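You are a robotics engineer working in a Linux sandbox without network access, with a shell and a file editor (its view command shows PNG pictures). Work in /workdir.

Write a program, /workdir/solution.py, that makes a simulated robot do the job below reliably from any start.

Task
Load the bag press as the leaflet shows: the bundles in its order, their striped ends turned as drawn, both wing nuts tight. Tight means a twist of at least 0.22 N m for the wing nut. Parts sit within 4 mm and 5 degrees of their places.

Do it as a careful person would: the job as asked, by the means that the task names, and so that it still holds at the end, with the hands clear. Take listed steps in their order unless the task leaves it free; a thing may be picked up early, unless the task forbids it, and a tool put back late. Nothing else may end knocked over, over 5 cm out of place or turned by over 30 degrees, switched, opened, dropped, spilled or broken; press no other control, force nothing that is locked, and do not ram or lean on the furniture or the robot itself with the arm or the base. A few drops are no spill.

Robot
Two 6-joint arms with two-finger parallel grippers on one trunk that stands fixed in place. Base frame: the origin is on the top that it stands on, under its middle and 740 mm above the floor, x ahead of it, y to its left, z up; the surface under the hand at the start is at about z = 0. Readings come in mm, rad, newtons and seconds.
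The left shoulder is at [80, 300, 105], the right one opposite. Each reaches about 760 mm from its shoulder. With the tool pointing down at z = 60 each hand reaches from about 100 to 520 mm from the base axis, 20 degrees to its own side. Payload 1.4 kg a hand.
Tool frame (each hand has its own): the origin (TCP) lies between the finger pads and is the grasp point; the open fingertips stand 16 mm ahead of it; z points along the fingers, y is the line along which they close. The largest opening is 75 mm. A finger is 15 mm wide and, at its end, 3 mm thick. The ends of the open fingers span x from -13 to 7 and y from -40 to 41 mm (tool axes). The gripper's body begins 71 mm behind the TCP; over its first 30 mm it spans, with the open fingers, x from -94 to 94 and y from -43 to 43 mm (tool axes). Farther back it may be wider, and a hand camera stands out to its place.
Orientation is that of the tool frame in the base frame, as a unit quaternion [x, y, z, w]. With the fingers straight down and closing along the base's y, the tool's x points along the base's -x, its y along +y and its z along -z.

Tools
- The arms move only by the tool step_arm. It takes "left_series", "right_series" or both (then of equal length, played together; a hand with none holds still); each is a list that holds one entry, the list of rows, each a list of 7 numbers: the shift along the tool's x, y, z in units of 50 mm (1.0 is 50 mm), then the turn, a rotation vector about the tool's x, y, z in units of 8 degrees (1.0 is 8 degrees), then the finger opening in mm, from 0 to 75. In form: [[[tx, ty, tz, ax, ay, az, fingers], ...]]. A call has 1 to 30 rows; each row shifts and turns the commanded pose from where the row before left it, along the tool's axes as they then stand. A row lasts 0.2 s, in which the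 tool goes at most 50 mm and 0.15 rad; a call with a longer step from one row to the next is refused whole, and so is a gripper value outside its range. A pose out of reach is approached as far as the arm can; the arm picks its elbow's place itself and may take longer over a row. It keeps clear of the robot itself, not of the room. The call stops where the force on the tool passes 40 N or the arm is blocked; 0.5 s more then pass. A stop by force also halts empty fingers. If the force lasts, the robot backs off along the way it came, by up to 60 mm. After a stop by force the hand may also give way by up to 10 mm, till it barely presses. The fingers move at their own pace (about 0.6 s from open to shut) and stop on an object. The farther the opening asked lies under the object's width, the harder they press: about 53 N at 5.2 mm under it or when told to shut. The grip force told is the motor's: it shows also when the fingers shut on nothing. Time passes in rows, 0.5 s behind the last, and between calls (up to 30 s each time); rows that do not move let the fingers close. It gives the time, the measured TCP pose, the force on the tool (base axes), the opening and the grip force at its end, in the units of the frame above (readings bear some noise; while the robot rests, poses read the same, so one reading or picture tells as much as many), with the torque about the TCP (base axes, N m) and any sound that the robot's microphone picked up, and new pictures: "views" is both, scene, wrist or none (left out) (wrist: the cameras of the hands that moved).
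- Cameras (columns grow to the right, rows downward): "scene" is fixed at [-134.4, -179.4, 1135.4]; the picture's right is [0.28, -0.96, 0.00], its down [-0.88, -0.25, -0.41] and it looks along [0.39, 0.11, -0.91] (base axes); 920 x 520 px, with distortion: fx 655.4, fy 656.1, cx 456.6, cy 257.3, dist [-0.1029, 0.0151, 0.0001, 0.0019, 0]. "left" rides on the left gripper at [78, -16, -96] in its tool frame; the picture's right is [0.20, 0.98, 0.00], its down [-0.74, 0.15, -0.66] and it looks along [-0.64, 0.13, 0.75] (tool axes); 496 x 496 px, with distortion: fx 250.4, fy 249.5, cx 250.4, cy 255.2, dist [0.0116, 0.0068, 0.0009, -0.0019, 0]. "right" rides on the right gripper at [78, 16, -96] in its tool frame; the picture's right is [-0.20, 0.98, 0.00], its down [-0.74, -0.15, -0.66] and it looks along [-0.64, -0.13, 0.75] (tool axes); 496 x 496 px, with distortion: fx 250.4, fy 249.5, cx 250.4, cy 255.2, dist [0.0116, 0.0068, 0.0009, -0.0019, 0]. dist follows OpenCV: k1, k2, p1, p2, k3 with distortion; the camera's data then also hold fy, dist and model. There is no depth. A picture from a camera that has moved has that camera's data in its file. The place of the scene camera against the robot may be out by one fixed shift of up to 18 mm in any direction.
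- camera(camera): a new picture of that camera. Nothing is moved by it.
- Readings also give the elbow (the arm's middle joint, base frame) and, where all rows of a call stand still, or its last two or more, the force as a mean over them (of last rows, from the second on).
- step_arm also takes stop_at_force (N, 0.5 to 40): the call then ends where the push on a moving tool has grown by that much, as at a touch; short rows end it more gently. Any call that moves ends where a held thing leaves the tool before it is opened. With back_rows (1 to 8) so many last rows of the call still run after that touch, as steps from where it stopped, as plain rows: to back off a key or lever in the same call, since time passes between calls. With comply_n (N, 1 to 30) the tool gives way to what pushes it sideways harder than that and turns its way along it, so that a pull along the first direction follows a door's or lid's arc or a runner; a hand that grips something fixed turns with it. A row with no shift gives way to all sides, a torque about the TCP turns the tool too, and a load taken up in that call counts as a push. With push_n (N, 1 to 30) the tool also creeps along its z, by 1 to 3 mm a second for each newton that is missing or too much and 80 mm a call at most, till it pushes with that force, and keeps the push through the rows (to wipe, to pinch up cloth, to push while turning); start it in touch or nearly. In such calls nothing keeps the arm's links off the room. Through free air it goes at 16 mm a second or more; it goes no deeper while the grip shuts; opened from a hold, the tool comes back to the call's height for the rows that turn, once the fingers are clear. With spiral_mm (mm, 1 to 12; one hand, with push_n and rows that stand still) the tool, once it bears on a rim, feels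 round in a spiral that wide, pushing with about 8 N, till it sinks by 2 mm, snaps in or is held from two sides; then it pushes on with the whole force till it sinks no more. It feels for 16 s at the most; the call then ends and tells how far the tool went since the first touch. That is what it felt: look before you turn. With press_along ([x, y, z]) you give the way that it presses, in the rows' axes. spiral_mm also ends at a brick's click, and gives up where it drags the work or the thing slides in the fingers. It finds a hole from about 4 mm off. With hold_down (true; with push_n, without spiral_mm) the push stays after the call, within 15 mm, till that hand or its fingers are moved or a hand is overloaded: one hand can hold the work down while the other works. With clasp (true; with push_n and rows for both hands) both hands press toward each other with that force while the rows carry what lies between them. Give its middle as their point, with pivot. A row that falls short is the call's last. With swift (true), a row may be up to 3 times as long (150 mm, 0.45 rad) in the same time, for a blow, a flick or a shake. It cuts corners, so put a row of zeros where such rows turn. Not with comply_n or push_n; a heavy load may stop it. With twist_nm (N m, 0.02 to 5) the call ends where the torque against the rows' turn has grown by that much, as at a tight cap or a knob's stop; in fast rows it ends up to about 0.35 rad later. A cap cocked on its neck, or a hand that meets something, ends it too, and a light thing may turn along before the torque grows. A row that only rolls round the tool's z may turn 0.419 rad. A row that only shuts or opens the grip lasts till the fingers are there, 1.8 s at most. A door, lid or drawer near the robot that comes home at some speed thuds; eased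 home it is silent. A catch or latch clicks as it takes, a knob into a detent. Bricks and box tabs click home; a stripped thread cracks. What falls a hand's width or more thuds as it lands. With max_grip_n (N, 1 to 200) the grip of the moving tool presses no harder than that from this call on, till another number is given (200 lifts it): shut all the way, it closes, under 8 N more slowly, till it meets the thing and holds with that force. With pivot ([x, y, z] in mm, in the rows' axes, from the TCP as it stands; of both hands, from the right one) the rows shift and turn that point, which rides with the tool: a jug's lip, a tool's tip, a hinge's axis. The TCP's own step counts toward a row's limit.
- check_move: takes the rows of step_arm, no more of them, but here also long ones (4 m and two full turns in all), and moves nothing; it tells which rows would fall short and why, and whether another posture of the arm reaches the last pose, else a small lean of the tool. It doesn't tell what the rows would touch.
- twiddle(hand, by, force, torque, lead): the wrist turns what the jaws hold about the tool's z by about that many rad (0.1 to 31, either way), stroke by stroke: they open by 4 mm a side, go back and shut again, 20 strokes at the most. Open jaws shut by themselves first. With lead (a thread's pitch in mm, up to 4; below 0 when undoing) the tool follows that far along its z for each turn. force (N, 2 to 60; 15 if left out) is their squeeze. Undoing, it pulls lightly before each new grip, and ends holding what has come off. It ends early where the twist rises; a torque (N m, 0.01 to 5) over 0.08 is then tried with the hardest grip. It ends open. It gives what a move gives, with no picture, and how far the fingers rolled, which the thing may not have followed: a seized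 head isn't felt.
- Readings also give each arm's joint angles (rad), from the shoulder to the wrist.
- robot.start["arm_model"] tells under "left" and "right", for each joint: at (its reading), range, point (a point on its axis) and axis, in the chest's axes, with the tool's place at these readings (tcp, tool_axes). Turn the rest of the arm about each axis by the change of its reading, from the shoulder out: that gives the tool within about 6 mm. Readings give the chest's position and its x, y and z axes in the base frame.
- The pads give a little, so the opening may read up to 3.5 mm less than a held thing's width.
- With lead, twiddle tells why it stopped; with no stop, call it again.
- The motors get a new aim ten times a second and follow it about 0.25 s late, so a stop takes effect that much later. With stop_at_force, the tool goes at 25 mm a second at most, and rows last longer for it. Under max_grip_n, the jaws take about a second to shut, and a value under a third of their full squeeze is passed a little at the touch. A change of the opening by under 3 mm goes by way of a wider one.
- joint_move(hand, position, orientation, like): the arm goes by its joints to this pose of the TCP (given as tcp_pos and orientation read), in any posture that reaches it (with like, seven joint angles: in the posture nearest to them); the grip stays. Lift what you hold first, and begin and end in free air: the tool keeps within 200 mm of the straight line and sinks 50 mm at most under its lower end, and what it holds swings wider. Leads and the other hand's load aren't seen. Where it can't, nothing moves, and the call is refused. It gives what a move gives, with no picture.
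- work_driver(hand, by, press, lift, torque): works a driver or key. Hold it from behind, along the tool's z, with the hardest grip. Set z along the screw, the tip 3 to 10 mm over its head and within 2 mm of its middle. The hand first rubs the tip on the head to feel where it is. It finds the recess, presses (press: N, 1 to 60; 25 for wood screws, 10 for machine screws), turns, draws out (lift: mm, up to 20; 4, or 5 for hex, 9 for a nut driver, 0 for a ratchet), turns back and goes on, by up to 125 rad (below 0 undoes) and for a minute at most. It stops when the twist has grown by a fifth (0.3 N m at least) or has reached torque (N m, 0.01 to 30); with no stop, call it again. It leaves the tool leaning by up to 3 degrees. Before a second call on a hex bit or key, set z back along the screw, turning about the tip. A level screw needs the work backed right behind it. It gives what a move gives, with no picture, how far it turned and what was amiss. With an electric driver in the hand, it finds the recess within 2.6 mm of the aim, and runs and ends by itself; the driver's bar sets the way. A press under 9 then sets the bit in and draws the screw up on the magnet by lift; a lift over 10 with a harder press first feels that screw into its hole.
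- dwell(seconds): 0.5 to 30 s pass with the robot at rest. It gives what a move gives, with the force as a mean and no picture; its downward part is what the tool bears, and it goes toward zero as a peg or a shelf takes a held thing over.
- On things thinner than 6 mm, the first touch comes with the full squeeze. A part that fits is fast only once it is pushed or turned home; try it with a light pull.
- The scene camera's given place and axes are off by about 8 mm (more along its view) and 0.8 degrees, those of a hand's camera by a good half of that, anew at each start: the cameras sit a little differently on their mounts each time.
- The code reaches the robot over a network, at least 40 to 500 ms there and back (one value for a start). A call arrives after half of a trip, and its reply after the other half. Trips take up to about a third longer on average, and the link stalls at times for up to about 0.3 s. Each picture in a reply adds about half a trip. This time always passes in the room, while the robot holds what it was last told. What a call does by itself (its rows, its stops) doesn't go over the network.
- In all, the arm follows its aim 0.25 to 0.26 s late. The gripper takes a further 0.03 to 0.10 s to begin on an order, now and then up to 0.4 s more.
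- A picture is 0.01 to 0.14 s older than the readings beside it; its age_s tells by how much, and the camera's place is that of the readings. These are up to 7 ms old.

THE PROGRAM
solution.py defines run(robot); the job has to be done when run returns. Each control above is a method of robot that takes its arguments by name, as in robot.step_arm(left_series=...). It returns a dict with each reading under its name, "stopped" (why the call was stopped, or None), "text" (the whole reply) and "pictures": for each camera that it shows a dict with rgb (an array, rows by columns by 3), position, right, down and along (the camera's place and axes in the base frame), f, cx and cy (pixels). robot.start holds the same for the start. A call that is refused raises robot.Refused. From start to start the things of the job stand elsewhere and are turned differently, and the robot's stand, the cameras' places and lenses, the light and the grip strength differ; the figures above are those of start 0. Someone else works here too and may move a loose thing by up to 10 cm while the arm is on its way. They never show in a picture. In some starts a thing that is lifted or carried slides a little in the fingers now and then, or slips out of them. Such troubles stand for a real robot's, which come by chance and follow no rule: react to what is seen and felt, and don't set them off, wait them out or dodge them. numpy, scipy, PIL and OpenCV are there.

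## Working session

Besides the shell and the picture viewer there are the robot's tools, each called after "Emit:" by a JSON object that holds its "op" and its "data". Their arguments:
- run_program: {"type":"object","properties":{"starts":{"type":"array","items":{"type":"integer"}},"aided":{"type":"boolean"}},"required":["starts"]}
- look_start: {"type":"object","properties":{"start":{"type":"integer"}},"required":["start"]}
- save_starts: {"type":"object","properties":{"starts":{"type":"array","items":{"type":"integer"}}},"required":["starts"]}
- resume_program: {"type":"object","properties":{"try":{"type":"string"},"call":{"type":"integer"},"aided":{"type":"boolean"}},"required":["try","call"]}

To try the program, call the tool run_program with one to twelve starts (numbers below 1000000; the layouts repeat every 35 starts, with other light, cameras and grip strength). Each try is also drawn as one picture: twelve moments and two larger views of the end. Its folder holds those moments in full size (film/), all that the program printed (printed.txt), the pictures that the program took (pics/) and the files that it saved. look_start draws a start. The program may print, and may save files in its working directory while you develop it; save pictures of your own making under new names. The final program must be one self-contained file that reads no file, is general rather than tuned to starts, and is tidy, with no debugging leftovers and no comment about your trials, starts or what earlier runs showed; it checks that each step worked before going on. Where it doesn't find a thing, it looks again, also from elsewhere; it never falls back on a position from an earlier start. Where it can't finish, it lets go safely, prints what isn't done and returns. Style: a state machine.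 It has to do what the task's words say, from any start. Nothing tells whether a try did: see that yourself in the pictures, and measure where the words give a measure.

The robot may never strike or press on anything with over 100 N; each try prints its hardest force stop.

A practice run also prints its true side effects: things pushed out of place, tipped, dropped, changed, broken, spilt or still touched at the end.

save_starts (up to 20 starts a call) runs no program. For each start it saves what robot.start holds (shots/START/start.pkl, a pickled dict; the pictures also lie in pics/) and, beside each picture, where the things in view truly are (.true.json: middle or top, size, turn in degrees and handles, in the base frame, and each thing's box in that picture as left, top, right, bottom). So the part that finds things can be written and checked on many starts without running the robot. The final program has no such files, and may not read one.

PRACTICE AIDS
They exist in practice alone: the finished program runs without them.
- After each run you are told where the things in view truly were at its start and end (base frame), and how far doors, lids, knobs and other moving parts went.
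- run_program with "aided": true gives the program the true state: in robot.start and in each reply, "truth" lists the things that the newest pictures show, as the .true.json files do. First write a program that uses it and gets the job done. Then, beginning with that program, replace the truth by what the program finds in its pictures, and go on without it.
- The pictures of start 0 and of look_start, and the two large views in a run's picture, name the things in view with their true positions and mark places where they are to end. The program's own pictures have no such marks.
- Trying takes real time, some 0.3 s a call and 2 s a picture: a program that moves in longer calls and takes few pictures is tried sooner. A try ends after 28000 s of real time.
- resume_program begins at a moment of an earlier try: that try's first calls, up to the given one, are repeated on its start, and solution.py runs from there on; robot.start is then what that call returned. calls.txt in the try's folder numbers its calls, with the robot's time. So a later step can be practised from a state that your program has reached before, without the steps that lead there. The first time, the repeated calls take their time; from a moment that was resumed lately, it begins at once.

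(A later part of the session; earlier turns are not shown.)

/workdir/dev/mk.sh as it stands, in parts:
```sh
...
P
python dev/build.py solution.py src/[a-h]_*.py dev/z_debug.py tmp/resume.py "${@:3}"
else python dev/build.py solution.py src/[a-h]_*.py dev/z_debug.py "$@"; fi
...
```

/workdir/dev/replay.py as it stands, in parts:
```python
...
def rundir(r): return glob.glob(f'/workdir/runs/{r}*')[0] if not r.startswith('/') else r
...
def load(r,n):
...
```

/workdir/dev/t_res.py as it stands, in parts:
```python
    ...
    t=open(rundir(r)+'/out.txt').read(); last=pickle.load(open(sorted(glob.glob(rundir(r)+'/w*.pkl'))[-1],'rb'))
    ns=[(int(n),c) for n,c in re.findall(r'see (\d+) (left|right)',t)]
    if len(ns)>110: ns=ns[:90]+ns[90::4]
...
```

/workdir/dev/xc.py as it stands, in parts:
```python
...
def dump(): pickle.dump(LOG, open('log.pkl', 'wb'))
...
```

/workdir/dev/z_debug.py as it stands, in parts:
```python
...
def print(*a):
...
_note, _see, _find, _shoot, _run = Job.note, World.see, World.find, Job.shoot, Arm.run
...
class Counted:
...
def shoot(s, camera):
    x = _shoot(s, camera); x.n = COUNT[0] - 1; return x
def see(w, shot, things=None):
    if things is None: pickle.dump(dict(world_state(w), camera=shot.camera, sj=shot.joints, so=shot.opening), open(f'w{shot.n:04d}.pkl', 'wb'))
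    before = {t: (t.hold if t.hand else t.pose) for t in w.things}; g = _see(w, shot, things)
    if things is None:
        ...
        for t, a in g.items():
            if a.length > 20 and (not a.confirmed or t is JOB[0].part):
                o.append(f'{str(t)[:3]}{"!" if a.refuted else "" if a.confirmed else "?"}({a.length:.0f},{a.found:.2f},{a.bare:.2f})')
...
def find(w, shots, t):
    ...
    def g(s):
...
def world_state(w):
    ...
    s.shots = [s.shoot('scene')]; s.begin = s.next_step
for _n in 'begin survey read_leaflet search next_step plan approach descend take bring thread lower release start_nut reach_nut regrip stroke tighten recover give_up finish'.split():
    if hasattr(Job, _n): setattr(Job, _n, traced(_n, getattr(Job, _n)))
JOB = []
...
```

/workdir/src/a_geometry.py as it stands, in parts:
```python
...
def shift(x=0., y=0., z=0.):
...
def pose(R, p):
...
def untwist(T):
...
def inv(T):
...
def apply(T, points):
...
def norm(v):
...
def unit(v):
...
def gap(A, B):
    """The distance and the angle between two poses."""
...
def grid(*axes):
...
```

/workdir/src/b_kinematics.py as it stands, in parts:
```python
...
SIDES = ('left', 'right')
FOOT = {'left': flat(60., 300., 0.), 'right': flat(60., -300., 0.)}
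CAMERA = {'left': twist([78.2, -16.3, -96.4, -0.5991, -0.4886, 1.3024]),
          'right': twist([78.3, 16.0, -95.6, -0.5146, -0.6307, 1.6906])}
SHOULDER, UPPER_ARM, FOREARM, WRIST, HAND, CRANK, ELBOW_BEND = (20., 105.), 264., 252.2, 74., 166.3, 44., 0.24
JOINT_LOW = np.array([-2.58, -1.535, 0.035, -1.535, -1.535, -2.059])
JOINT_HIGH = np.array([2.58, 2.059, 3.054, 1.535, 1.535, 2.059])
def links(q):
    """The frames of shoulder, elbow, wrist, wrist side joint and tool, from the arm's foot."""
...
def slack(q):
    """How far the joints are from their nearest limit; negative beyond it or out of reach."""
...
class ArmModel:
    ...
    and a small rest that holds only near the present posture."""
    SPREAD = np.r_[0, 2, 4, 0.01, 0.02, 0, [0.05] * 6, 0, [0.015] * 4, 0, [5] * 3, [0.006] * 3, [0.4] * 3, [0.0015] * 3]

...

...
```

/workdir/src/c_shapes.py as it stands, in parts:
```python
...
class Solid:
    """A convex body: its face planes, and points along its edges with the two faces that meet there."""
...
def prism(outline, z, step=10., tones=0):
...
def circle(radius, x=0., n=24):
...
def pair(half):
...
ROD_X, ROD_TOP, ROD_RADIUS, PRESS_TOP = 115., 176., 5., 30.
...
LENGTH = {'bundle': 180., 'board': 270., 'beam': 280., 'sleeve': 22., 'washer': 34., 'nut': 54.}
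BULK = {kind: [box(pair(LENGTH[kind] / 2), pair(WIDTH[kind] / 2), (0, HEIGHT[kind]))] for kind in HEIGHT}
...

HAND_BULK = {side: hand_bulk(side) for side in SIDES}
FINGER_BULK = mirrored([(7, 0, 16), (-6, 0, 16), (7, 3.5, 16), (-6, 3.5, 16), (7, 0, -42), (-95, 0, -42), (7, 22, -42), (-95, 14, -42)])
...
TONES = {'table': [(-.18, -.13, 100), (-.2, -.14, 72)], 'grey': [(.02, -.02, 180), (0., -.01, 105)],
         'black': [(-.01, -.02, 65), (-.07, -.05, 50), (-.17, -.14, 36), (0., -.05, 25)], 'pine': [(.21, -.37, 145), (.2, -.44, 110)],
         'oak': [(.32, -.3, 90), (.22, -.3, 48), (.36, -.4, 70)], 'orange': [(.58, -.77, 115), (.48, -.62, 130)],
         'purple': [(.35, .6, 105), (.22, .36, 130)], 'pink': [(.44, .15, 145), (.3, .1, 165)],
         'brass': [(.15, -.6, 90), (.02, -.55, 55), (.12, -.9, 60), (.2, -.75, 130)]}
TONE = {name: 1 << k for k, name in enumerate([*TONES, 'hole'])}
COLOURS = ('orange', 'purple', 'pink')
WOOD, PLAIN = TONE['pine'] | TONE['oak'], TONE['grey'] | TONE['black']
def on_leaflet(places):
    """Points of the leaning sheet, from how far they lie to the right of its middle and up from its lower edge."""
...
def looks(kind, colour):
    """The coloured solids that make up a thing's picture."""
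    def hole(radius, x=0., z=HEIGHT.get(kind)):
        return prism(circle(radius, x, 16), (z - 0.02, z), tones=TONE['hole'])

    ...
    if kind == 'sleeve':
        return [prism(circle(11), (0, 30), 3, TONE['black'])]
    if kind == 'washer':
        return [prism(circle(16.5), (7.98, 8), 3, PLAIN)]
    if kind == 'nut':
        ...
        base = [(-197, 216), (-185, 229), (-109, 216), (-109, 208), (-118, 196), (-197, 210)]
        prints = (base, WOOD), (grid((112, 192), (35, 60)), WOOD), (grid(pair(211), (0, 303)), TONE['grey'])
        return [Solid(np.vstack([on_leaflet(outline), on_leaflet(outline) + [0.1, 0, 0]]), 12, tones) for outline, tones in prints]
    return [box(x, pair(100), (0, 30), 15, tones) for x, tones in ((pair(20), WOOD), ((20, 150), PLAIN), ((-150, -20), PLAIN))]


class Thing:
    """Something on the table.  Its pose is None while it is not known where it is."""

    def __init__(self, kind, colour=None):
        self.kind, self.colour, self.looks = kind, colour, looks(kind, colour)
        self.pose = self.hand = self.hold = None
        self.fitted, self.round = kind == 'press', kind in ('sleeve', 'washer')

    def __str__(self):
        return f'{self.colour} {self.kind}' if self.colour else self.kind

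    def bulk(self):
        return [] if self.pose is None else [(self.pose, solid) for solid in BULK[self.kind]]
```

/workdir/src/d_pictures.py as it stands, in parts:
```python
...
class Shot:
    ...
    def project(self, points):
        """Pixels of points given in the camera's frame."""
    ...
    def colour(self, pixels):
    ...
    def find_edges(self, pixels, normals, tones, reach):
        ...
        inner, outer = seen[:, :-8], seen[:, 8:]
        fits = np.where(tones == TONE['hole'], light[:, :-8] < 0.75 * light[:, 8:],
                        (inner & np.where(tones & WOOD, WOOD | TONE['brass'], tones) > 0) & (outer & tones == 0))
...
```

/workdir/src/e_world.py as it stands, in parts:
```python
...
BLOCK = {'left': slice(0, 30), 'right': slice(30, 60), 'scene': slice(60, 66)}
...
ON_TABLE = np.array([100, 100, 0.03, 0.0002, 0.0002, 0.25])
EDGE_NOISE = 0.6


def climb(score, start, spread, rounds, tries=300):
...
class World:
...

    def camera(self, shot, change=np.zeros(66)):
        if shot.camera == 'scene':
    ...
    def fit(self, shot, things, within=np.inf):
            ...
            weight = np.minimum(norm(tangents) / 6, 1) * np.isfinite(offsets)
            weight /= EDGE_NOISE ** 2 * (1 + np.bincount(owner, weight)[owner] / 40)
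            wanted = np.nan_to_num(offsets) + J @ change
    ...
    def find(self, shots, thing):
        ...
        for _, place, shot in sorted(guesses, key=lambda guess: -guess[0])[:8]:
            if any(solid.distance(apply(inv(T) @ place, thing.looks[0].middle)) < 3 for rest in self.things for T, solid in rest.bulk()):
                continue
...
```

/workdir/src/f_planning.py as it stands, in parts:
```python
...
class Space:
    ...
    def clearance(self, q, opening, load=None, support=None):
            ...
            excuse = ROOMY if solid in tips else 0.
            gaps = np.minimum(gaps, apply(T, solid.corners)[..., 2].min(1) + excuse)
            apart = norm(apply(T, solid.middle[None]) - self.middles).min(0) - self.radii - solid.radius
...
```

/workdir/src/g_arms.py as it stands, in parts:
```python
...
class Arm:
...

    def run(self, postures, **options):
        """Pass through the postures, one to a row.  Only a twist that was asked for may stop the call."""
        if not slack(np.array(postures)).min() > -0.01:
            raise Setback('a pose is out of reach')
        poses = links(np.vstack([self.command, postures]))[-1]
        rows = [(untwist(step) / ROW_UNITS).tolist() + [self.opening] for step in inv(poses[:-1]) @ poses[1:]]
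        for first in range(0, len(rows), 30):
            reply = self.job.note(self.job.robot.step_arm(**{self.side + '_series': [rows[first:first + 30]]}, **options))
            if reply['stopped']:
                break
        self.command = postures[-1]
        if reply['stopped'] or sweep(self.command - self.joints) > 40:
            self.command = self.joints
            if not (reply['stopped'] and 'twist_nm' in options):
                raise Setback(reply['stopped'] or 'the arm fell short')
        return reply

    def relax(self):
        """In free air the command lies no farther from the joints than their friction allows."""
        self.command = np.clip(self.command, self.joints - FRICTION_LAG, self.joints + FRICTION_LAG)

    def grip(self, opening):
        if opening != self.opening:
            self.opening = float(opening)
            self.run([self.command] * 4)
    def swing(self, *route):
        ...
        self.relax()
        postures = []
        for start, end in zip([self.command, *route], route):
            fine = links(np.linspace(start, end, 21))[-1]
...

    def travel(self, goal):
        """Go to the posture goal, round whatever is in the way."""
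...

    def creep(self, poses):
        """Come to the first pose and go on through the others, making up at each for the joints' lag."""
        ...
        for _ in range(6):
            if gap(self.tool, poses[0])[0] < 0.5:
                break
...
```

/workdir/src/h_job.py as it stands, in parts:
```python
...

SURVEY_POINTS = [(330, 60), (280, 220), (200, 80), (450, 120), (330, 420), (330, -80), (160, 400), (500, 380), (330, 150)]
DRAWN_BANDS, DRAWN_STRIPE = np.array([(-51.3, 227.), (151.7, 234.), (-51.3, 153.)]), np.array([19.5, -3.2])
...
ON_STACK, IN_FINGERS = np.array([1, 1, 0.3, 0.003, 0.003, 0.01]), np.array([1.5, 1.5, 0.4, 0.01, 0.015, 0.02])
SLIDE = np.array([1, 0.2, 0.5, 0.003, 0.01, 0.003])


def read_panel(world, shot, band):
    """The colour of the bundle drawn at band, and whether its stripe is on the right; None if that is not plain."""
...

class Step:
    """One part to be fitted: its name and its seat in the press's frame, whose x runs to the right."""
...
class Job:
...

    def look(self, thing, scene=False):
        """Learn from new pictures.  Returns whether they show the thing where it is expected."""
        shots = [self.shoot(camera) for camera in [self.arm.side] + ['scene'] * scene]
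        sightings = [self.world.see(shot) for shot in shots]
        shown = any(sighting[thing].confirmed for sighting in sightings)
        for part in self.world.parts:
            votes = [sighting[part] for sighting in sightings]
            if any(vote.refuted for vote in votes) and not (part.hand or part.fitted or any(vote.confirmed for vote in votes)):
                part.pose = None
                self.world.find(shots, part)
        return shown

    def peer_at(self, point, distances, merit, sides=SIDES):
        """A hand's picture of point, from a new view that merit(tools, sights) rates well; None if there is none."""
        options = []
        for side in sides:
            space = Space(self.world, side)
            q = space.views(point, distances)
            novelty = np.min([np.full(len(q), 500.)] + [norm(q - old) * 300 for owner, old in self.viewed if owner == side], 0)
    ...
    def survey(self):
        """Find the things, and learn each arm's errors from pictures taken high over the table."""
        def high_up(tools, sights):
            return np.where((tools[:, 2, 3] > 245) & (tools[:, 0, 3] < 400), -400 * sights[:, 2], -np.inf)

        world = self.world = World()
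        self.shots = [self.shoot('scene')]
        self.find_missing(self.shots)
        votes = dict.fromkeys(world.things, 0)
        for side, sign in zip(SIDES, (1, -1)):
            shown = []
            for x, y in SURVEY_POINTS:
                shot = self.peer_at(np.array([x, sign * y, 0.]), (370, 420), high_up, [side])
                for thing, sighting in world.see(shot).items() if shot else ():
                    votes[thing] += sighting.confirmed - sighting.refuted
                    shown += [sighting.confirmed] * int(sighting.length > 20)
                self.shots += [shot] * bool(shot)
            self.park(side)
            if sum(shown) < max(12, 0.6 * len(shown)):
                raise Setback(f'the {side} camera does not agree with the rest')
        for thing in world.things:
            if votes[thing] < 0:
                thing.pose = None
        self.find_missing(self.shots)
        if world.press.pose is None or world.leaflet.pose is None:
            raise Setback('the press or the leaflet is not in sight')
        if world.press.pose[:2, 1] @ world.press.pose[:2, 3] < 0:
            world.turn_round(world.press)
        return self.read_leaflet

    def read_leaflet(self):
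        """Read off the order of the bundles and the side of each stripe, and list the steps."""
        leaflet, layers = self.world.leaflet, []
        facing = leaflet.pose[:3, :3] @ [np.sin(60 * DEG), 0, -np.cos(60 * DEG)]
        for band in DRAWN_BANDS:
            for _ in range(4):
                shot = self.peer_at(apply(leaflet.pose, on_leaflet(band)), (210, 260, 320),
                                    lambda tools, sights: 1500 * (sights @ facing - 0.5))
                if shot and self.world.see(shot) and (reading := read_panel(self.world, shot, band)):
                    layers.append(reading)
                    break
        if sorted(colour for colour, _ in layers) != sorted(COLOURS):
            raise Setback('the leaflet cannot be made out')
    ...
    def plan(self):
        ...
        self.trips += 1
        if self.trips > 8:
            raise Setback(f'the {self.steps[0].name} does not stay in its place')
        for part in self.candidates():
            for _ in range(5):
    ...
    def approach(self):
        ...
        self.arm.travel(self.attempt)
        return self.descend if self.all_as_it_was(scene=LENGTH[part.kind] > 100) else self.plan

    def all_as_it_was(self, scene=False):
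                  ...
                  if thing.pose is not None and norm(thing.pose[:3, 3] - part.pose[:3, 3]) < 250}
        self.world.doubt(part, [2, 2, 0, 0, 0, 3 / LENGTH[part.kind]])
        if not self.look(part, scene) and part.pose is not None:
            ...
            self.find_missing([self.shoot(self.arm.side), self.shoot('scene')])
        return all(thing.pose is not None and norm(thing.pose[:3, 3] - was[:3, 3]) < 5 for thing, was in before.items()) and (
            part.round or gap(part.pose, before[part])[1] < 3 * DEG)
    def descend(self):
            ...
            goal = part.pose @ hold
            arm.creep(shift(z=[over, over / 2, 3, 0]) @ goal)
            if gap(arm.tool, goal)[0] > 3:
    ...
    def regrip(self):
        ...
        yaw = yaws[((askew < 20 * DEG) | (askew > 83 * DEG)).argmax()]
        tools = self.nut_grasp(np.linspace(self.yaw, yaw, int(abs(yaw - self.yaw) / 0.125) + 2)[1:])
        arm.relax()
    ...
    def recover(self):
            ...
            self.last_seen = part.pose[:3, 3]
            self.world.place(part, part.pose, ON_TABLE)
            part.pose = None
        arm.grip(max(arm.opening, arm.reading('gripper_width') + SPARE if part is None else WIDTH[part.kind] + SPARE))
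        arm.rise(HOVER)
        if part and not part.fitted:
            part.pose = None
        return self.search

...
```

View /workdir/tmp/a.png

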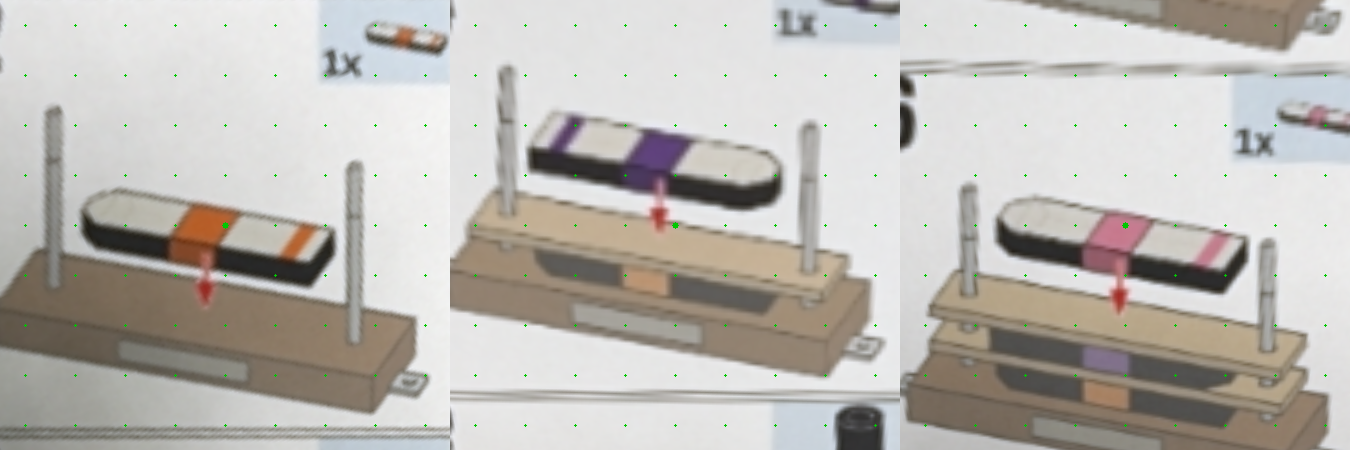

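```bash
cd /workdir; export OMP_NUM_THREADS=1; cat > dev/summ.py <<'E'
import sys,re,glob
for r in sys.argv[1:]:
  for d in sorted(glob.glob(f'/workdir/runs/{r}*'),key=lambda d:int(d.split('start')[1])):
    L=open(d+'/out.txt').read().split('\n'); out=[]; st=None; hops=0; strokes=0; cur=''
    for l in L:
        m=re.match(r'([A-Z_]+) (\d+) t ([\d.]+)',l)
        if m:
            if st=='THREAD': cur+=f'h{hops}'
            st=m[1]; hops=0; t=m[3]
            if st=='STROKE': strokes+=1
            if st=='SEARCH': cur+='S'
            if st=='RECOVER': cur+=f'!{m[2]}'
            if st=='TIGHTEN': cur+='T'
            if st=='NEXT_STEP': out.append(cur+(f'n{strokes}' if strokes else '')); cur=''; strokes=0
        if l.startswith('   carry'): cur+=l.split()[1][0].upper() if 'True' in l else l.split()[1][0]
        if st=='THREAD' and re.match(r'     \. \d+ \w 5 ',l): hops+=1
    print(d.split('/')[-1][4:].replace('start',''),t,' '.join(x or '-' for x in out),cur)
E
python dev/summ.py 029; awk '/^START_NUT/{k++} k==1' runs/029_start0/out.txt | head -6 | cut -c1-150; awk '/^REACH_NUT/{k++} k==1' runs/029_start0/out.txt | head -32 | cut -c1-160
```

```text
0 1397.2 - L RRh1 lL Rh1 lL Rh1 Lh1 SLh1 LLh3 SRh1 LLLRh4 SRLRRh2 !763Tn19 Tn20 Tn1 
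1 715.2 !21!49 LLL Rh3 lL Rh1 SL Rh1 Lh1 Rh1 LSLLSLLLSLLS!523S!526S!529S!532S!535S!538S!541S!544S
2 488.3 - LSL Lh1 lL RR!209SR!226SR!243SR!259SR!276SR!293SR!310S!313S
3 601.4 - L Rh1 L Rh1 llL Rh1 LSLSLSLSLSLSLSLS!429S!432S!435S!438S!441S!444S!447S!450S
START_NUT 630 t 764.9 cpu 38 nut [318.1 113.  171.4] rel [-117.    -0.4  171.4   -0.4    0.5  -89.7] true [331.0, 113.0, 201.0] 176.0 1 187.0
     . 631 r 12 at [318.5 112.3 170.8] lag [-1.5  0.   0.9] F [-3.1 -8.  -5.7] Mz 0.11 w 52.5 
     . 632 r 4 at [311.9 112.3 195.9] lag [-0.9  0.7  2.3] F [-1.4 -6.  -3.8] Mz 0.05 w 66.5 
     . 633 r 1 at [313.1 113.9 209. ] lag [1.2 1.6 1.2] F [-2.6 -4.5 -3.1] Mz -0.02 w 66.5 
NEXT_STEP 633 t 770.2 cpu 38 nut [318.4 111.  170.8] rel [-115.     0.   170.9   -0.     0.  -160.5] true [331.0, 113.0, 201.0] 176.0 1 187.0
PLAN 633 t 770.2 cpu 38 
REACH_NUT 723 t 890.2 cpu 46 
     . 724 r 4 at [ 311.3 -114.5  202.3] lag [-0.5  0.5  0.1] F [-0.9 -2.2 -2.1] Mz 0.01 w 67.8 
     . 725 r 15 at [ 313.6 -120.7  209.5] lag [0.6 0.4 1.5] F [ 0.  -0.4  1. ] Mz -0.03 w 67.8 
     . 726 r 2 at [ 312.9 -121.6  196.4] lag [-0.1 -0.5  0.3] F [2.8 0.8 3.1] Mz -0.06 w 67.8 
REGRIP 726 t 896.4 cpu 47 nut [ 315.9 -119.   171.6] rel [ 115.     0.   171.6   -0.     0.  -120.9] true [327.0, -116.0, 196.0] 65.0 1 183.0
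   see 727 right 10 pre?(438,0.50,0.00) rea?(52,0.42,0.00) nut(310,0.70,0.00) was?(34,0.00,0.00) was?(102,0.33,0.00) sle?(105,0.45,0.00) [-0.1 -0.   0.  -0.  -0
     . 728 r 4 at [ 314.1 -121.7  197.1] lag [0.4 0.4 0.9] F [-1.3 -0.1 -1.3] Mz -0.04 w 67.8 
     . 729 r 4 at [ 315.2 -122.3  197.1] lag [ 1.5 -0.2  0.9] F [-3.4 -0.4  0.3] Mz -0.06 w 52.2 
STROKE 729 t 899.5 cpu 47 nut [ 315.9 -119.1  171.6] rel [ 115.     0.1  171.7   -0.     0.  -125.1] true [330.0, -115.0, 184.0] -35.0 0 171.0
     . 730 r 16 at [ 317.2 -118.   171.3] lag [ 1.  -0.7  0.9] F [-1.  -2.5 -0.1] Mz 0.11 w 52.2 
     . 731 r 4 at [ 313.1 -115.6  196.4] lag [0.1 0.7 0.5] F [-3.1 -2.9 -2.9] Mz 0.05 w 68.2 
REGRIP 731 t 904.6 cpu 47 nut [ 315.8 -119.1  171.3] rel [115.   -0.  171.4   0.   -0.  140.3] true [330.0, -115.0, 184.0] -35.0 0 171.0
   see 732 right 7 ora?(25,0.43,0.00) lea?(478,0.46,0.00) nut(297,0.76,0.00) was?(107,0.33,0.00) [ 0.1 -0.3  0.3  0.  -0.   0.6] sd [0.2 0.2 0.2 0.2 0.2 0.9]
     . 733 r 15 at [ 315.  -122.4  192.7] lag [ 0.7  0.2 -0. ] F [1.2 1.  1.9] Mz -0.1 w 68.2 
     . 734 r 4 at [ 315.3 -122.4  192.7] lag [ 1.   0.2 -0.1] F [-2.8 -0.8 -0.9] Mz -0.01 w 18.8 
STROKE 734 t 910.0 cpu 47 nut [ 316.1 -119.2  171.6] rel [115.2   0.3 171.6   0.   -0.  141. ] true [330.0, -115.0, 184.0] -129.0 0 171.0
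     . 735 r 18 at [ 316.3 -117.7  170.9] lag [ 0.4  0.4 -0.3] F [-3.2 -4.7 -0.2] Mz 0.08 w 18.8 
     . 736 r 4 at [ 312.1 -115.7  192. ] lag [-0.7  1.  -0.2] F [1.9 1.  2. ] Mz 0.04 w 68.0 
REGRIP 736 t 916.0 cpu 47 nut [ 315.8 -119.1  170.9] rel [115.1   0.  170.9   0.    0.   36.3] true [330.0, -115.0, 184.0] -129.0 0 171.0
   see 737 right 8 lea?(504,0.45,0.00) nut(268,0.66,0.00) was?(113,0.50,0.00) [ 0.   0.2  0.1 -0.   0.  -1.3] sd [0.3 0.2 0.2 0.2 0.2 0.3]
     . 738 r 20 at [ 317.5 -123.6  190.7] lag [ 0.8 -0.6 -1.5] F [-4.9 -1.9 -3.9] Mz -0.04 w 68.0 
     . 739 r 4 at [ 317.4 -122.8  190.8] lag [ 0.9  0.3 -1. ] F [-3.1 -1.9  0.4] Mz -0.05 w 18.8 
STROKE 739 t 922.4 cpu 47 nut [ 316. -119.  171.] rel [115.    0.2 171.   -0.    0.   35. ] true [330.0, -115.0, 184.0] 124.0 0 171.0
     . 740 r 24 at [ 316.8 -118.1  170.5] lag [ 0.5  0.2 -0.9] F [-1.1 -2.5  0.4] Mz 0.15 w 18.8 
     . 741 r 4 at [ 313.4 -115.8  191.3] lag [0.7 0.5 0.1] F [-0.7 -1.4 -0.6] Mz 0.02 w 68.0 
REGRIP 741 t 929.3 cpu 47 nut [ 315.8 -119.1  170.5] rel [ 115.     0.   170.6    0.     0.  -103.3] true [330.0, -115.0, 184.0] 124.0 0 171.0
   see 742 right 9 nut(261,0.79,0.00) was?(98,0.40,0.00) [-0.2 -0.1  0.1  0.  -0.1  1.4] sd [0.2 0.2 0.2 0.2 0.2 0.4]
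     . 743 r 17 at [ 315.8 -122.6  195.6] lag [0.9 0.3 0.9] F [-4.1 -0.9 -4.1] Mz -0.04 w 68.0 
     . 744 r 4 at [ 316.  -122.7  195.5] lag [1.1 0.2 0.8] F [-4.1 -2.2  1. ] Mz -0.03 w 52.2 
STROKE 744 t 935.0 cpu 47 nut [ 316.  -119.   170.6] rel [ 114.9    0.2  170.7   -0.    -0.  -101.9] true [330.0, -115.0, 183.0] -12.0 0 170.0
     . 745 r 20 at [ 317.6 -119.3  170.2] lag [ 1.3 -1.2  0.9] F [-0.9 -0.6 -0.5] Mz 0.09 w 52.2 
     . 746 r 4 at [ 313.7 -117.1  194.1] lag [ 0.8 -0.7 -0. ] F [1.8 1.8 1.8] Mz 0.07 w 68.2 
```

```bash
cd /workdir; grep -n "^TIGHTEN" -B2 -A12 runs/029_start0/out.txt | cut -c1-150 | grep -v "see\|NEXT" | head -48; grep -B5 -A3 "Setback in regrip" runs/029_start0/out.txt | cut -c1-140
```

```text
1034-STROKE 824 t 1125.8 cpu 49 nut [ 315.7 -118.8  163.9] rel [ 114.6    0.1  163.9    0.    -0.  -100.9] true [330.0, -115.0, 176.0] -11.0 0 163.0
1035-     . 825 r 20 at [ 316.4 -118.7  163.6] lag [ 2.7 -3.8  0.8] F [-3.8 -1.7 -0.6] Mz 0.07 w 52.2 stopped in row 3 (right hand): the torque grew b
1036:TIGHTEN 825 t 1127.0 cpu 49 nut [ 316.4 -118.7  163.6] rel [ 114.6    0.8  163.7    0.3    0.6 -105.5] true [330.0, -115.0, 176.0] -11.0 0 163.0
1037-     . 826 r 3 at [ 316.8 -119.4  163.5] lag [ 0.4 -0.6 -0.1] F [-4.1 -0.3 -0.5] Mz 0.06 w 52.2 
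1038-     . 827 r 3 at [ 316.7 -119.3  163.5] lag [ 0.4 -0.4 -0.1] F [-3.4 -2.3  0.1] Mz 0.37 w 52.2 
1039-     . 828 r 3 at [ 316.4 -119.2  163.7] lag [ 0.1 -0.4  0.1] F [6.  0.1 5.1] Mz 0.84 w 52.2 
1040-     . 829 r 4 at [ 313.9 -120.8  188.2] lag [-1.9  0.1 -0.1] F [2.9 1.8 2.9] Mz 0.08 w 68.2 
1042-     . 831 r 2 at [ 314.3 -119.4  203.2] lag [ 0.8  0.4 -0.2] F [-3.5 -3.3 -3.3] Mz 0.05 w 68.2 
1044-REACH_NUT 831 t 1133.1 cpu 50 
1045-     . 832 r 24 at [ 155.3 -505.5  272.9] lag [-2.7  0.5  2.6] F [-0.2 -1.   1.5] Mz 0.09 w 68.2 
1046-     . 833 l 4 at [168.9 511.  273.1] lag [ 0.4 -0.6  0.3] F [-1.2 -0.6  0.6] Mz -0.01 w 68.2 
1047-     . 834 l 18 at [312.4 114.7 210.4] lag [-0.8  0.5  2.9] F [0.9 0.2 1.9] Mz -0.01 w 68.2 
1048-     . 835 l 3 at [310.9 113.6 195.8] lag [-2.3 -0.7  0.4] F [ 2.1 -1.   1.2] Mz -0.03 w 68.2 
--
1186-STROKE 933 t 1366.5 cpu 53 nut [318.1 110.8 163.1] rel [-114.8    0.   163.2    0.     0.   -34.4] true [330.0, 115.0, 176.0] -126.0 0 163.0
1187-     . 934 l 24 at [318.7 111.7 162.7] lag [-6.1  0.7  0.8] F [ 3.4 -2.3  2. ] Mz 0.13 w 18.5 stopped in row 16 (left hand): the torque grew by t
1188:TIGHTEN 934 t 1370.3 cpu 53 nut [318.7 111.7 162.7] rel [-115.8    0.7  162.7    0.    -0.6 -114.4] true [330.0, 115.0, 176.0] -126.0 0 163.0
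1189-     . 935 l 3 at [318.8 111.9 162.7] lag [-0.   0.1  0. ] F [ 2.1 -4.5  2.9] Mz 0.51 w 18.5 
1190-     . 936 l 3 at [319.  112.  162.7] lag [0.2 0.2 0. ] F [-3.2 -5.4 -0.6] Mz 0.87 w 18.8 
1191-     . 937 l 4 at [314.9 117.3 184.4] lag [ 0.8 -0.2  0.1] F [-0.8 -1.3 -0.8] Mz 0.07 w 67.8 
1193-     . 939 l 2 at [315.5 116.8 199.6] lag [ 0.8  0.2 -0.2] F [-0.1 -0.4  0.7] Mz 0.05 w 67.8 
1195-REACH_NUT 939 t 1375.5 cpu 53 
1196-     . 940 l 19 at [174.  514.  273.2] lag [5.4 2.4 0.5] F [-0.2  2.8  2.7] Mz -0.05 w 67.8 
1197-     . 941 r 18 at [ 314.4 -118.3  199.8] lag [1.3 2.4 0.6] F [-0.1  0.3  1.6] Mz -0.01 w 68.2 
1198-     . 942 r 2 at [ 312.8 -120.9  185.6] lag [-0.3 -0.2 -1.7] F [3.2 2.2 2.6] Mz -0.06 w 68.2 
1199-REGRIP 942 t 1385.3 cpu 54 nut [ 316.  -118.6  162.9] rel [ 114.5    0.4  163.     0.    -0.  -106.2] true [330.0, -115.0, 176.0] -16.0 0 163.0
--
1203-STROKE 945 t 1389.2 cpu 54 nut [ 316.  -118.7  162.9] rel [ 114.6    0.4  163.     0.    -0.  -105.8] true [330.0, -115.0, 176.0] -16.0 0 163.0
1204-     . 946 r 20 at [ 316.2 -117.6  163. ] lag [ 3.3 -3.3  0.2] F [-4.  -1.1  0.2] Mz -0.02 w 52.2 stopped in row 2 (right hand): the torque grew 
1205:TIGHTEN 946 t 1390.1 cpu 54 nut [ 316.2 -117.6  163. ] rel [ 113.5    0.6  163.1    0.1    0.3 -105.4] true [330.0, -115.0, 176.0] -16.0 0 163.0
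1206-     . 947 r 3 at [ 316.4 -118.   163.1] lag [ 0.3 -0.3  0.1] F [-6.3  0.1 -1.8] Mz 0.13 w 52.2 
1207-     . 948 r 3 at [ 316.8 -118.6  163. ] lag [ 0.5 -0.9 -0. ] F [3.9 2.4 4.5] Mz 0.41 w 52.0 
1208-     . 949 r 3 at [ 316.9 -118.5  162.9] lag [ 0.7 -0.7 -0.1] F [-0.4 -1.4  0.5] Mz 0.55 w 52.0 
1209-     . 950 r 3 at [ 316.9 -118.6  162.9] lag [ 0.6 -0.9 -0.1] F [5.2 0.8 5.3] Mz 0.99 w 52.2 
1210-     . 951 r 4 at [ 314.9 -122.5  186.4] lag [-0.6 -1.3 -0.5] F [1.4 0.9 1.7] Mz 0.07 w 68.2 
1212-     . 953 r 1 at [ 315.6 -122.   202. ] lag [ 0.9 -0.3  0.4] F [-5.3 -2.  -3.9] Mz 0.07 w 68.2 
1214-FINISH 953 t 1397.2 cpu 54 
1215-     . 954 r 25 at [ 153.9 -504.8  273.1] lag [-4.1  1.   2.9] F [-0.6  0.2 -0.4] Mz 0.09 w 68.2 
1216-PRINT The press is loaded and both nuts are tight.
     . 760 r 20 at [ 317.3 -119.5  168.6] lag [ 1.3 -0.6  0.2] F [-1.1 -0.6 -0.3] Mz 0.11 w 52.2 
     . 761 r 4 at [ 313.9 -117.   193.4] lag [ 1.1 -0.2  0. ] F [-3.  -2.4 -2.9] Mz 0.03 w 68.2 
REGRIP 761 t 977.9 cpu 47 nut [ 315.8 -119.1  168.6] rel [115.    0.1 168.7   0.   -0.  139.8] true [330.0, -115.0, 182.0] -12.0 0 169.0
   see 762 right 9 nut(299,0.73,0.00) was?(102,0.40,0.00) [ 0.  -0.2  0.1 -0.  -0.   1.2] sd [0.2 0.2 0.2 0.2 0.2 0.9]
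     . 763 r 15 at [ 313.2 -116.7  193.2] lag [-1.5  5.6  3. ] F [-3.  -2.4 -2.9] Mz 0.03 w 68.2 
PRINT Setback in regrip: row 1 steps farther than a row can; nothing moved
RECOVER 763 t 977.9 cpu 48 nut [ 316.  -119.2  168.8] rel [115.1   0.2 168.8   0.   -0.  141. ] true [330.0, -115.0, 181.0] -128.0 0 168.0
     . 764 r 2 at [ 312.5 -116.9  203.8] lag [ 0.3 -0.3  0.6] F [-3.5 -3.1 -3.9] Mz 0.01 w 68.2 
REACH_NUT 764 t 979.1 cpu 48 nut [ 316.  -119.2  168.8] rel [115.1   0.2 168.8   0.   -0.  141. ] true [330.0, -115.0, 181.0] -128.0 0 168.0
```

```bash
cd /workdir; export OMP_NUM_THREADS=1; cat > dev/ed.py <<'E'
class F:
    def __init__(s,p): s.p='/workdir/'+p; s.s=open(s.p).read()
    def rep(s,a,b):
        assert s.s.count(a)==1,(s.s.count(a),a); s.s=s.s.replace(a,b); return s
    def cut(s,a,b,new):
        assert s.s.count(a)==1,(s.s.count(a),a); i=s.s.index(a); j=s.s.index(b,i+1) if b else len(s.s); s.s=s.s[:i]+new+s.s[j:]; return s
    def __enter__(s): return s
    def __exit__(s,e,*a):
        if e is None: open(s.p,'w').write(s.s)
E
cd dev; python - <<'E'
from ed import F
with F('src/b_kinematics.py') as f:
    f.rep("JOINT_LOW = np.array([-2.58, -1.535, 0.035,","JOINT_LOW = np.array([-2.58, -1.535, 0.45,")
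    f.rep("[5] * 3, [0.006] * 3","[0.8] * 3, [0.006] * 3")
with F('src/c_shapes.py') as f:
    f.rep("TONE = {name: 1 << k for k, name in enumerate([*TONES, 'hole'])}","TONE = {name: 1 << k for k, name in enumerate([*TONES, 'darker', 'shiny'])}")
    f.rep("tones=TONE['hole'])","tones=TONE['darker'])")
    f.rep("(0, 30), 3, TONE['black'])]","(0, 30), 3, TONE['black'] | TONE['darker'])]")
    f.rep("return [prism(circle(16.5), (7.98, 8), 3, PLAIN)]","return [prism(circle(16.9), (7.98, 8), 3, PLAIN | TONE['shiny']), hole(5.5)]")
    f.rep("""        prints = (base, WOOD), (grid((112, 192), (35, 60)), WOOD), (grid(pair(211), (0, 303)), TONE['grey'])
        return [Solid(np.vstack([on_leaflet(outline), on_leaflet(outline) + [0.1, 0, 0]]), 12, tones) for outline, tones in prints]
""","""        layers = (base, 0.1, WOOD), (grid((112, 192), (35, 60)), 0.1, WOOD), (grid(pair(211), (0, 303)), 2, TONE['grey'])
        return [Solid(np.vstack([on_leaflet(outline) + [x, 0, 0] for x in (0, depth)]), 12, tones) for outline, depth, tones in layers]
""")
    f.cut("class Thing:",None,'''class Thing:
    """Something on the table.  Its pose is None while it is not known where it is; its last place is then still avoided."""

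    def __init__(self, kind, colour=None):
        self.kind, self.colour, self.looks = kind, colour, looks(kind, colour)
        self.pose = self.last_pose = self.hand = self.hold = None
        self.fitted, self.round, self.long = kind == 'press', kind in ('sleeve', 'washer'), kind in ('bundle', 'board', 'beam')
        self.edge_noise = 3. if kind in ('leaflet', 'ream') else 0.6

    def __str__(self):
        return f'{self.colour} {self.kind}' if self.colour else self.kind

    def lose(self):
        self.last_pose = self.last_pose if self.pose is None else self.pose
        self.pose = self.hand = None

    def bulk(self):
        place = self.last_pose if self.pose is None else self.pose
        return [] if place is None else [(place, solid) for solid in BULK[self.kind]]


''')
    f.rep("HAND_BULK = {side","FINGER_EDGE = np.array([(7, 13.3, -25), (7, 7.4, -10.5), (7, 2.7, 16), (7, 0, 16), (-5.2, 0, 16), (-29, 0, -15)])\nHAND_BULK = {side")
with F('src/d_pictures.py') as f:
    f.cut("        fits = np.where(tones == TONE['hole']","        fits &= ","""        darker = light[:, :-8] < 0.8 * light[:, 8:]
        fits = (inner & np.where(tones & WOOD, WOOD | TONE['brass'], tones) > 0) & (outer & tones == 0)
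        fits |= (tones & TONE['darker'] > 0) & darker & ((inner & tones > 0) | (tones == TONE['darker']))
        fits |= (tones & TONE['shiny'] > 0) & (inner != TONE['table']) & (light[:, :-8] > light[:, 8:])
""")
with F('src/e_world.py') as f:
    f.s=f.s.replace("TONE['hole']","TONE['darker']")
    f.rep("EDGE_NOISE = 0.6\n","")
    f.rep("weight /= EDGE_NOISE ** 2 * (","weight /= np.array([thing.edge_noise for thing in things])[owner] ** 2 * (")
    f.rep("    def camera(self, shot, change",'''    def find_mount(self, shots):
        """Learn where a hand's camera sits from where the open fingers show in its pictures."""
        shot, side = shots[0], shots[0].camera
        corners = FINGER_EDGE + [0, shot.opening[side] / 2, 0]
        edges = np.concatenate([np.linspace(corners[:-1], corners[1:], 13) * [1, sign, 1] for sign in (1, -1)], 1)

        def pixels(points, shifts):
            return shot.project(apply(inv(shift(*shifts.T) @ CAMERA[side]), points.reshape(-1, 3)))

        def score(shifts):
            at = pixels(edges[1::2], shifts)
            return sum(np.sqrt(norm(each.colour(at + k * normals) - each.colour(at - k * normals))).clip(max=7).sum(1)
                       for each in shots for k in (1, 3))

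        normals = unit(pixels(edges[2::2], np.zeros(3)) - pixels(edges[1::2], np.zeros(3)))[:, ::-1] * [-1, 1]
        rough = climb(score, np.zeros(3), 5 * np.eye(3), 4, 1000)
        self.errors[BLOCK[side]][18:21] = climb(score, rough, np.diag([0.8, 0.8, 3]) @ CAMERA[side][:3, :3].T, 6)

    def camera(self, shot, change''')
    f.rep("for rest in self.things for T, solid in rest.bulk()):","\n                   for rest in self.things if rest.pose is not None for T, solid in rest.bulk()):")
    f.s=f.s.replace("< 3 \n","< 3\n")
with F('src/f_planning.py') as f:
    f.rep("""        support, if given, is what the fingertips may come close to: 'table' or 'stack'.\"\"\"""","""        support is what the fingertips may come close to, 'table' or 'stack'; without it the arm keeps well over the table.\"\"\"""")
    f.rep("[..., 2].min(1) + excuse)","[..., 2].min(1) + excuse - (0 if support or i == 0 else PRESS_TOP))")
with F('src/g_arms.py') as f:
    f.cut("    def run(self, postures","    def relax",'''    def run(self, postures, **options):
        """Pass through the postures, each in as few rows as may be.  Only a twist that was asked for may stop the call."""
        if not slack(np.array(postures)).min() > -0.01:
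            raise Setback('a pose is out of reach')
        path = [self.command]
        for goal in postures:
            fine = links(np.linspace(path[-1], goal, 11))[-1]
            steps = inv(fine[:-1]) @ fine[1:]
            speed = np.maximum(norm(steps[:, :3, 3]) / 44, Rotation.from_matrix(steps[:, :3, :3]).magnitude() / 0.135)
            path += [*np.linspace(path[-1], goal, int(10 * speed.max()) + 2)[1:]]
        poses = links(np.array(path))[-1]
        rows = [(untwist(step) / ROW_UNITS).tolist() + [self.opening] for step in inv(poses[:-1]) @ poses[1:]]
        for first in range(0, len(rows), 30):
            reply = self.job.note(self.job.robot.step_arm(**{self.side + '_series': [rows[first:first + 30]]}, **options))
            if reply['stopped']:
                break
        self.command = path[-1]
        if reply['stopped'] or np.greater(gap(poses[-1], links(self.joints)[-1]), (25, 0.2)).any():
            self.command = self.joints
            if not (reply['stopped'] and 'twist_nm' in options):
                raise Setback(reply['stopped'] or 'the arm fell short')
        return reply

''')
    f.cut("        postures = []\n","    def travel","""        self.run(np.repeat(route, 2, 0))

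""")
    f.rep("def creep(self, poses):","def creep(self, poses, within=0.5):").rep("poses[0])[0] < 0.5:","poses[0])[0] < within:")
with F('src/h_job.py') as f:
    f.cut("SURVEY_POINTS =","HOPS =","""SURVEY_POINTS = [(330, 60), (330, 220), (450, 120), (380, 420), (330, -80), (200, 100), (180, 420)]
DRAWN_BANDS = np.array([(-51., 227.), (152., 234.), (-51., 153.)])
""")
    f.cut("def read_panel","class Step",'''def read_panel(world, shot, near):
    """The colour of the bundle drawn about at near, and whether its stripe is on the right; None if that is not plain."""
    def points(middles, along, across):
        places = middles[:, None] + grid(along, across) @ [[1, -0.165], [0.4, 1]]
        return apply(inv(world.camera(shot)) @ world.leaflet.pose, on_leaflet(places))

    def ink(middles, along, across=(-1, 1)):
        return np.log(shot.colour(shot.project(points(middles, along, across))) + 4)

    middles = near + grid(*[np.arange(-22, 23)] * 2)
    paper = ink(middles, np.outer((1, -1), (8, 10, 12, 14)).ravel()).mean(1)
    flank = ink(middles, np.outer((1, -1), (9, 13, 17, 21)).ravel(), [-6.5]).mean(1) - paper
    band = ink(middles, (-3, 0, 3)).mean(1) - paper
    best = (np.ptp(band, axis=1) - flank.mean(1)).argmax()
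    middle, band = middles[[best]], band[best] - band[best].mean()
    hues = np.array([(red, 0, blue) for red, blue, _ in (TONES[colour][0] for colour in COLOURS)])
    match = unit(hues - hues.mean(1, keepdims=True)) @ band
    left, right = (np.percentile((ink(middle, sign * np.arange(15, 23))[0] - paper[best]) @ unit(band), 85) for sign in (-1, 1))
    if (flank[best].mean() < -0.5 and match.max() > 0.15 and max(left, right) > 0.04 + 2 * abs(min(left, right))
            and not world.hidden(shot, points(middle, np.arange(-24, 25, 4), [0])[0]).any()):
        return COLOURS[match.argmax()], right > left
    return None


''')
    f.rep("if shot and self.world.see(shot) and (reading :=","if shot and (reading :=").rep("(210, 260, 320),","(230, 280, 330),")
    f.cut("    def look(self, thing","    def peer_at",'''    def look(self, thing, scene=False):
        """Learn from new pictures.  Returns whether they show the thing where it is expected."""
        world, shots = self.world, [self.shoot(camera) for camera in [self.arm.side] + ['scene'] * scene]
        loose = [part for part in world.parts if not (part.hand or part.fitted or part.pose is None)]
        for part in loose:
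            world.doubt(part, 0.1 * NUDGED)
        sightings = [world.see(shot) for shot in shots]
        shown = {part: any(sighting[part].confirmed for sighting in sightings) for part in world.things}
        for part in loose:
            if not shown[part] and (part is thing or any(sighting[part].refuted for sighting in sightings)):
                world.doubt(part, 2 * NUDGED)
                shown[part] = any(world.see(shot, [part])[part].confirmed for shot in shots)
                if not shown[part]:
                    part.lose()
                    world.find(shots, part)
        return shown[thing]

''')
    f.rep("SLIDE = np.array","NUDGED = np.array([2, 2, 0, 0, 0, 0.02])\nSLIDE = np.array")
    f.cut("        def high_up","    def read_leaflet",'''        def high_up(tools, sights):
            return np.where((tools[:, 2, 3] > 240) & (tools[:, 0, 3] < 400), -400 * sights[:, 2], -np.inf)

        world = self.world = World()
        self.shots, self.viewed = [self.shoot('scene')], []
        self.find_missing(self.shots)
        votes = dict.fromkeys(world.things, 0)
        for side, sign in zip(SIDES, (1, -1)):
            shots = [shot for x, y in SURVEY_POINTS if (shot := self.peer_at(np.array([x, sign * y, 0.]), (380, 430, 480), high_up, [side]))]
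            self.park(side)
            world.find_mount(shots)
            sightings = [item for shot in shots for item in world.see(shot).items() if item[1].length > 20]
            for thing, sighting in sightings:
                votes[thing] += sighting.confirmed - sighting.refuted
            if sum(sighting.confirmed for _, sighting in sightings) < max(10, 0.6 * len(sightings)):
                raise Setback(f'the {side} camera does not agree with the rest')
            self.shots += shots
        for thing in world.things:
            if votes[thing] < 0:
                thing.pose = None
        self.find_missing(self.shots)
        if world.press.pose is None or world.leaflet.pose is None:
            raise Setback('the press or the leaflet is not in sight')
        if world.press.pose[:2, 1] @ world.press.pose[:2, 3] < 0:
            world.turn_round(world.press)
        return self.calibrate

    def calibrate(self):
        """Learn each arm's errors more closely, in postures like those of the work."""
        def low_down(tools, sights):
            return np.where(tools[:, 2, 3] > 100, -500 * tools[:, 2, 2] - 300, -np.inf)

        for side in reversed(SIDES):
            own = sorted((part.pose[:3, 3] for part in self.world.parts if part.pose is not None),
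                         key=lambda point: norm(point - apply(FOOT[side], [350, 0, 0])))
            for point in [*own[:2], *apply(self.world.press.pose, [(x, 0, PRESS_TOP) for x in (-ROD_X, 0, ROD_X)])]:
                if shot := self.peer_at(point, (220, 270, 320), low_down, [side]):
                    self.world.see(shot)
                    self.find_missing([shot])
                    self.shots.append(shot)
        return self.read_leaflet

''')
    f.rep("        if self.trips > 8:\n","        if self.trips > 8:\n            self.trips = 4\n")
    f.cut("        self.world.doubt(part, [2, 2, 0, 0, 0, 3 / LENGTH","        return all(thing.pose","""        self.world.doubt(part, NUDGED * [1, 1, 1, 1, 1, 1 if part.long else 4])
        self.look(part, scene)
""")
    f.rep("arm.creep(shift(z=[over, over / 2, 3, 0]) @ goal)","arm.creep(shift(z=[over, over / 2, 3, 0]) @ goal, within=1.2)")
    f.s=f.s.replace("LENGTH[part.kind] > 100","part.long")
    f.rep("""            self.world.place(part, part.pose, ON_TABLE)
            part.pose = None
""","""            part.lose()
""")
    f.rep("""        if part and not part.fitted:
            part.pose = None
""","""        if part and not part.fitted:
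            part.lose()
""")
    f.rep("tools = self.nut_grasp(np.linspace(self.yaw, yaw, int(abs(yaw - self.yaw) / 0.125) + 2)[1:])","tools = self.nut_grasp(np.linspace(self.yaw, yaw, int(abs(yaw - self.yaw) / 0.125) + 2)[1:])")
with F('dev/z_debug.py') as f:
    f.rep("begin survey read","begin survey calibrate read")
    f.rep("""    if things is None: pickle.dump(dict(world_state(w), camera=shot.camera, sj=shot.joints, so=shot.opening), open(f'w{shot.n:04d}.pkl', 'wb'))
""","")
    f.rep("    x = _shoot(s, camera); x.n = COUNT[0] - 1; return x","    x = _shoot(s, camera); x.n = COUNT[0] - 1; dump(s.world, x); return x\ndef dump(w, shot): pickle.dump(dict(world_state(w), camera=shot.camera, sj=shot.joints, so=shot.opening), open(f'w{shot.n:04d}.pkl', 'wb'))")
    f.rep("def see(w, shot, things=None):\n","def see(w, shot, things=None):\n    if things is None: dump(w, shot)\n")
    f.rep("if a.length > 20 and (not a.confirmed or t is JOB[0].part):","if a.length > 20 and (not a.confirmed or t is JOB[0].part) and t.edge_noise < 1:")
E
cat > t_read.py <<'E'
from replay import *
import re
for r in glob.glob('/workdir/runs/'+sys.argv[1]+'*'):
    t=open(r+'/out.txt').read(); t=t[t.rindex('READ_LEAFLET'):t.index('NEXT_STEP')]; o=[]
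    a,b=[int(x) for x in (t.split()[1],re.findall(r'(?:see|\.) (\d+)',t)[-1])]
    for f in sorted(glob.glob(r+'/w*.pkl')):
        n=int(f[-8:-4])
        if a<n<=b+1: w,sh=load(r,n); o.append(' '.join((x[0][:3]+'LR'[int(x[1])] if x else '-') for x in [read_panel(w,sh,c) for c in DRAWN_BANDS]))
    print(r[-10:],' | '.join(o))
E
python t_read.py 029; python - <<'E' 2>&1 | grep -v Warn
from replay import *
import re
for r,n in (('029_start1',458),('029_start1',467),('029_start1',474),('029_start3',309),('029_start3',304)):
    w,sh=load(r,n); g=w.see(sh); print(r,n,[(str(t)[:3],round(a.length),round(a.found,2).item(),round(a.bare,2).item()) for t,a in g.items() if a.length>20 and t.round])
for s in (0,1,2,3):
    r=f'029_start{s}'; t=open(rundir(r)+'/out.txt').read(); t=t[:t.index('READ_LEAF')]
    for side in SIDES:
        S=[load(r,int(n))[1] for n in re.findall(r'see (\d+) '+side,t)]; o=[]
        for sub in (S,S[:1],S[1:]): w=World(); w.find_mount(sub); o.append(w.errors[BLOCK[side]][18:21].copy())
        print(s,side,*o)
E
```

```text
029_start2 oraR - - | - purL - | - purL - | - purL - | oraR - pinR
029_start3 oraR purL pinR | - purL - | - purL - | oraR - pinR
029_start1 oraR - pinR | oraR purL pinR | oraR purL pinR | oraR - - | oraR purL pinR
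029_start0 oraR - pinR | oraR - pinR | oraR - pinR | - purL - | oraR - pinR
029_start1 458 [('was', 159, 1.0, 0.0), ('sle', 44, 0.88, 0.0)]
029_start1 467 [('was', 114, 0.45, 0.0)]
029_start1 474 [('was', 160, 1.0, 0.0), ('sle', 39, 0.85, 0.0)]
029_start3 309 [('was', 126, 1.0, 0.0), ('was', 36, 1.0, 0.0), ('sle', 204, 0.73, 0.0)]
029_start3 304 [('was', 166, 1.0, 0.0), ('sle', 200, 0.88, 0.0)]
0 left [ 1.62  0.19 -5.65] [ 2.28 -0.35 -7.48] [ 1.3   0.12 -4.98]
0 right [-1.82 -4.65 -3.76] [-1.49 -4.59 -4.5 ] [-2.09 -4.88 -3.9 ]
1 left [ 0.69  1.14 -0.69] [ 0.44  1.08 -0.17] [ 0.38  1.08 -1.  ]
1 right [ 6.45  3.56 -5.67] [ 6.3   3.68 -5.62] [ 6.39  3.55 -5.61]
2 left [-2.23  3.41  0.73] [-2.15  3.25 -0.27] [-1.97  3.48  0.17]
2 right [-2.59 -2.39  8.47] [-2.76 -2.12  8.92] [-2.58 -2.38  8.41]
3 left [-1.54 -0.94  6.22] [-1.76 -0.81  6.57] [-1.38 -1.    6.05]
3 right [ 8.42  1.48 -3.51] [ 8.12  1.02 -1.91] [ 8.35  1.52 -3.63]
```

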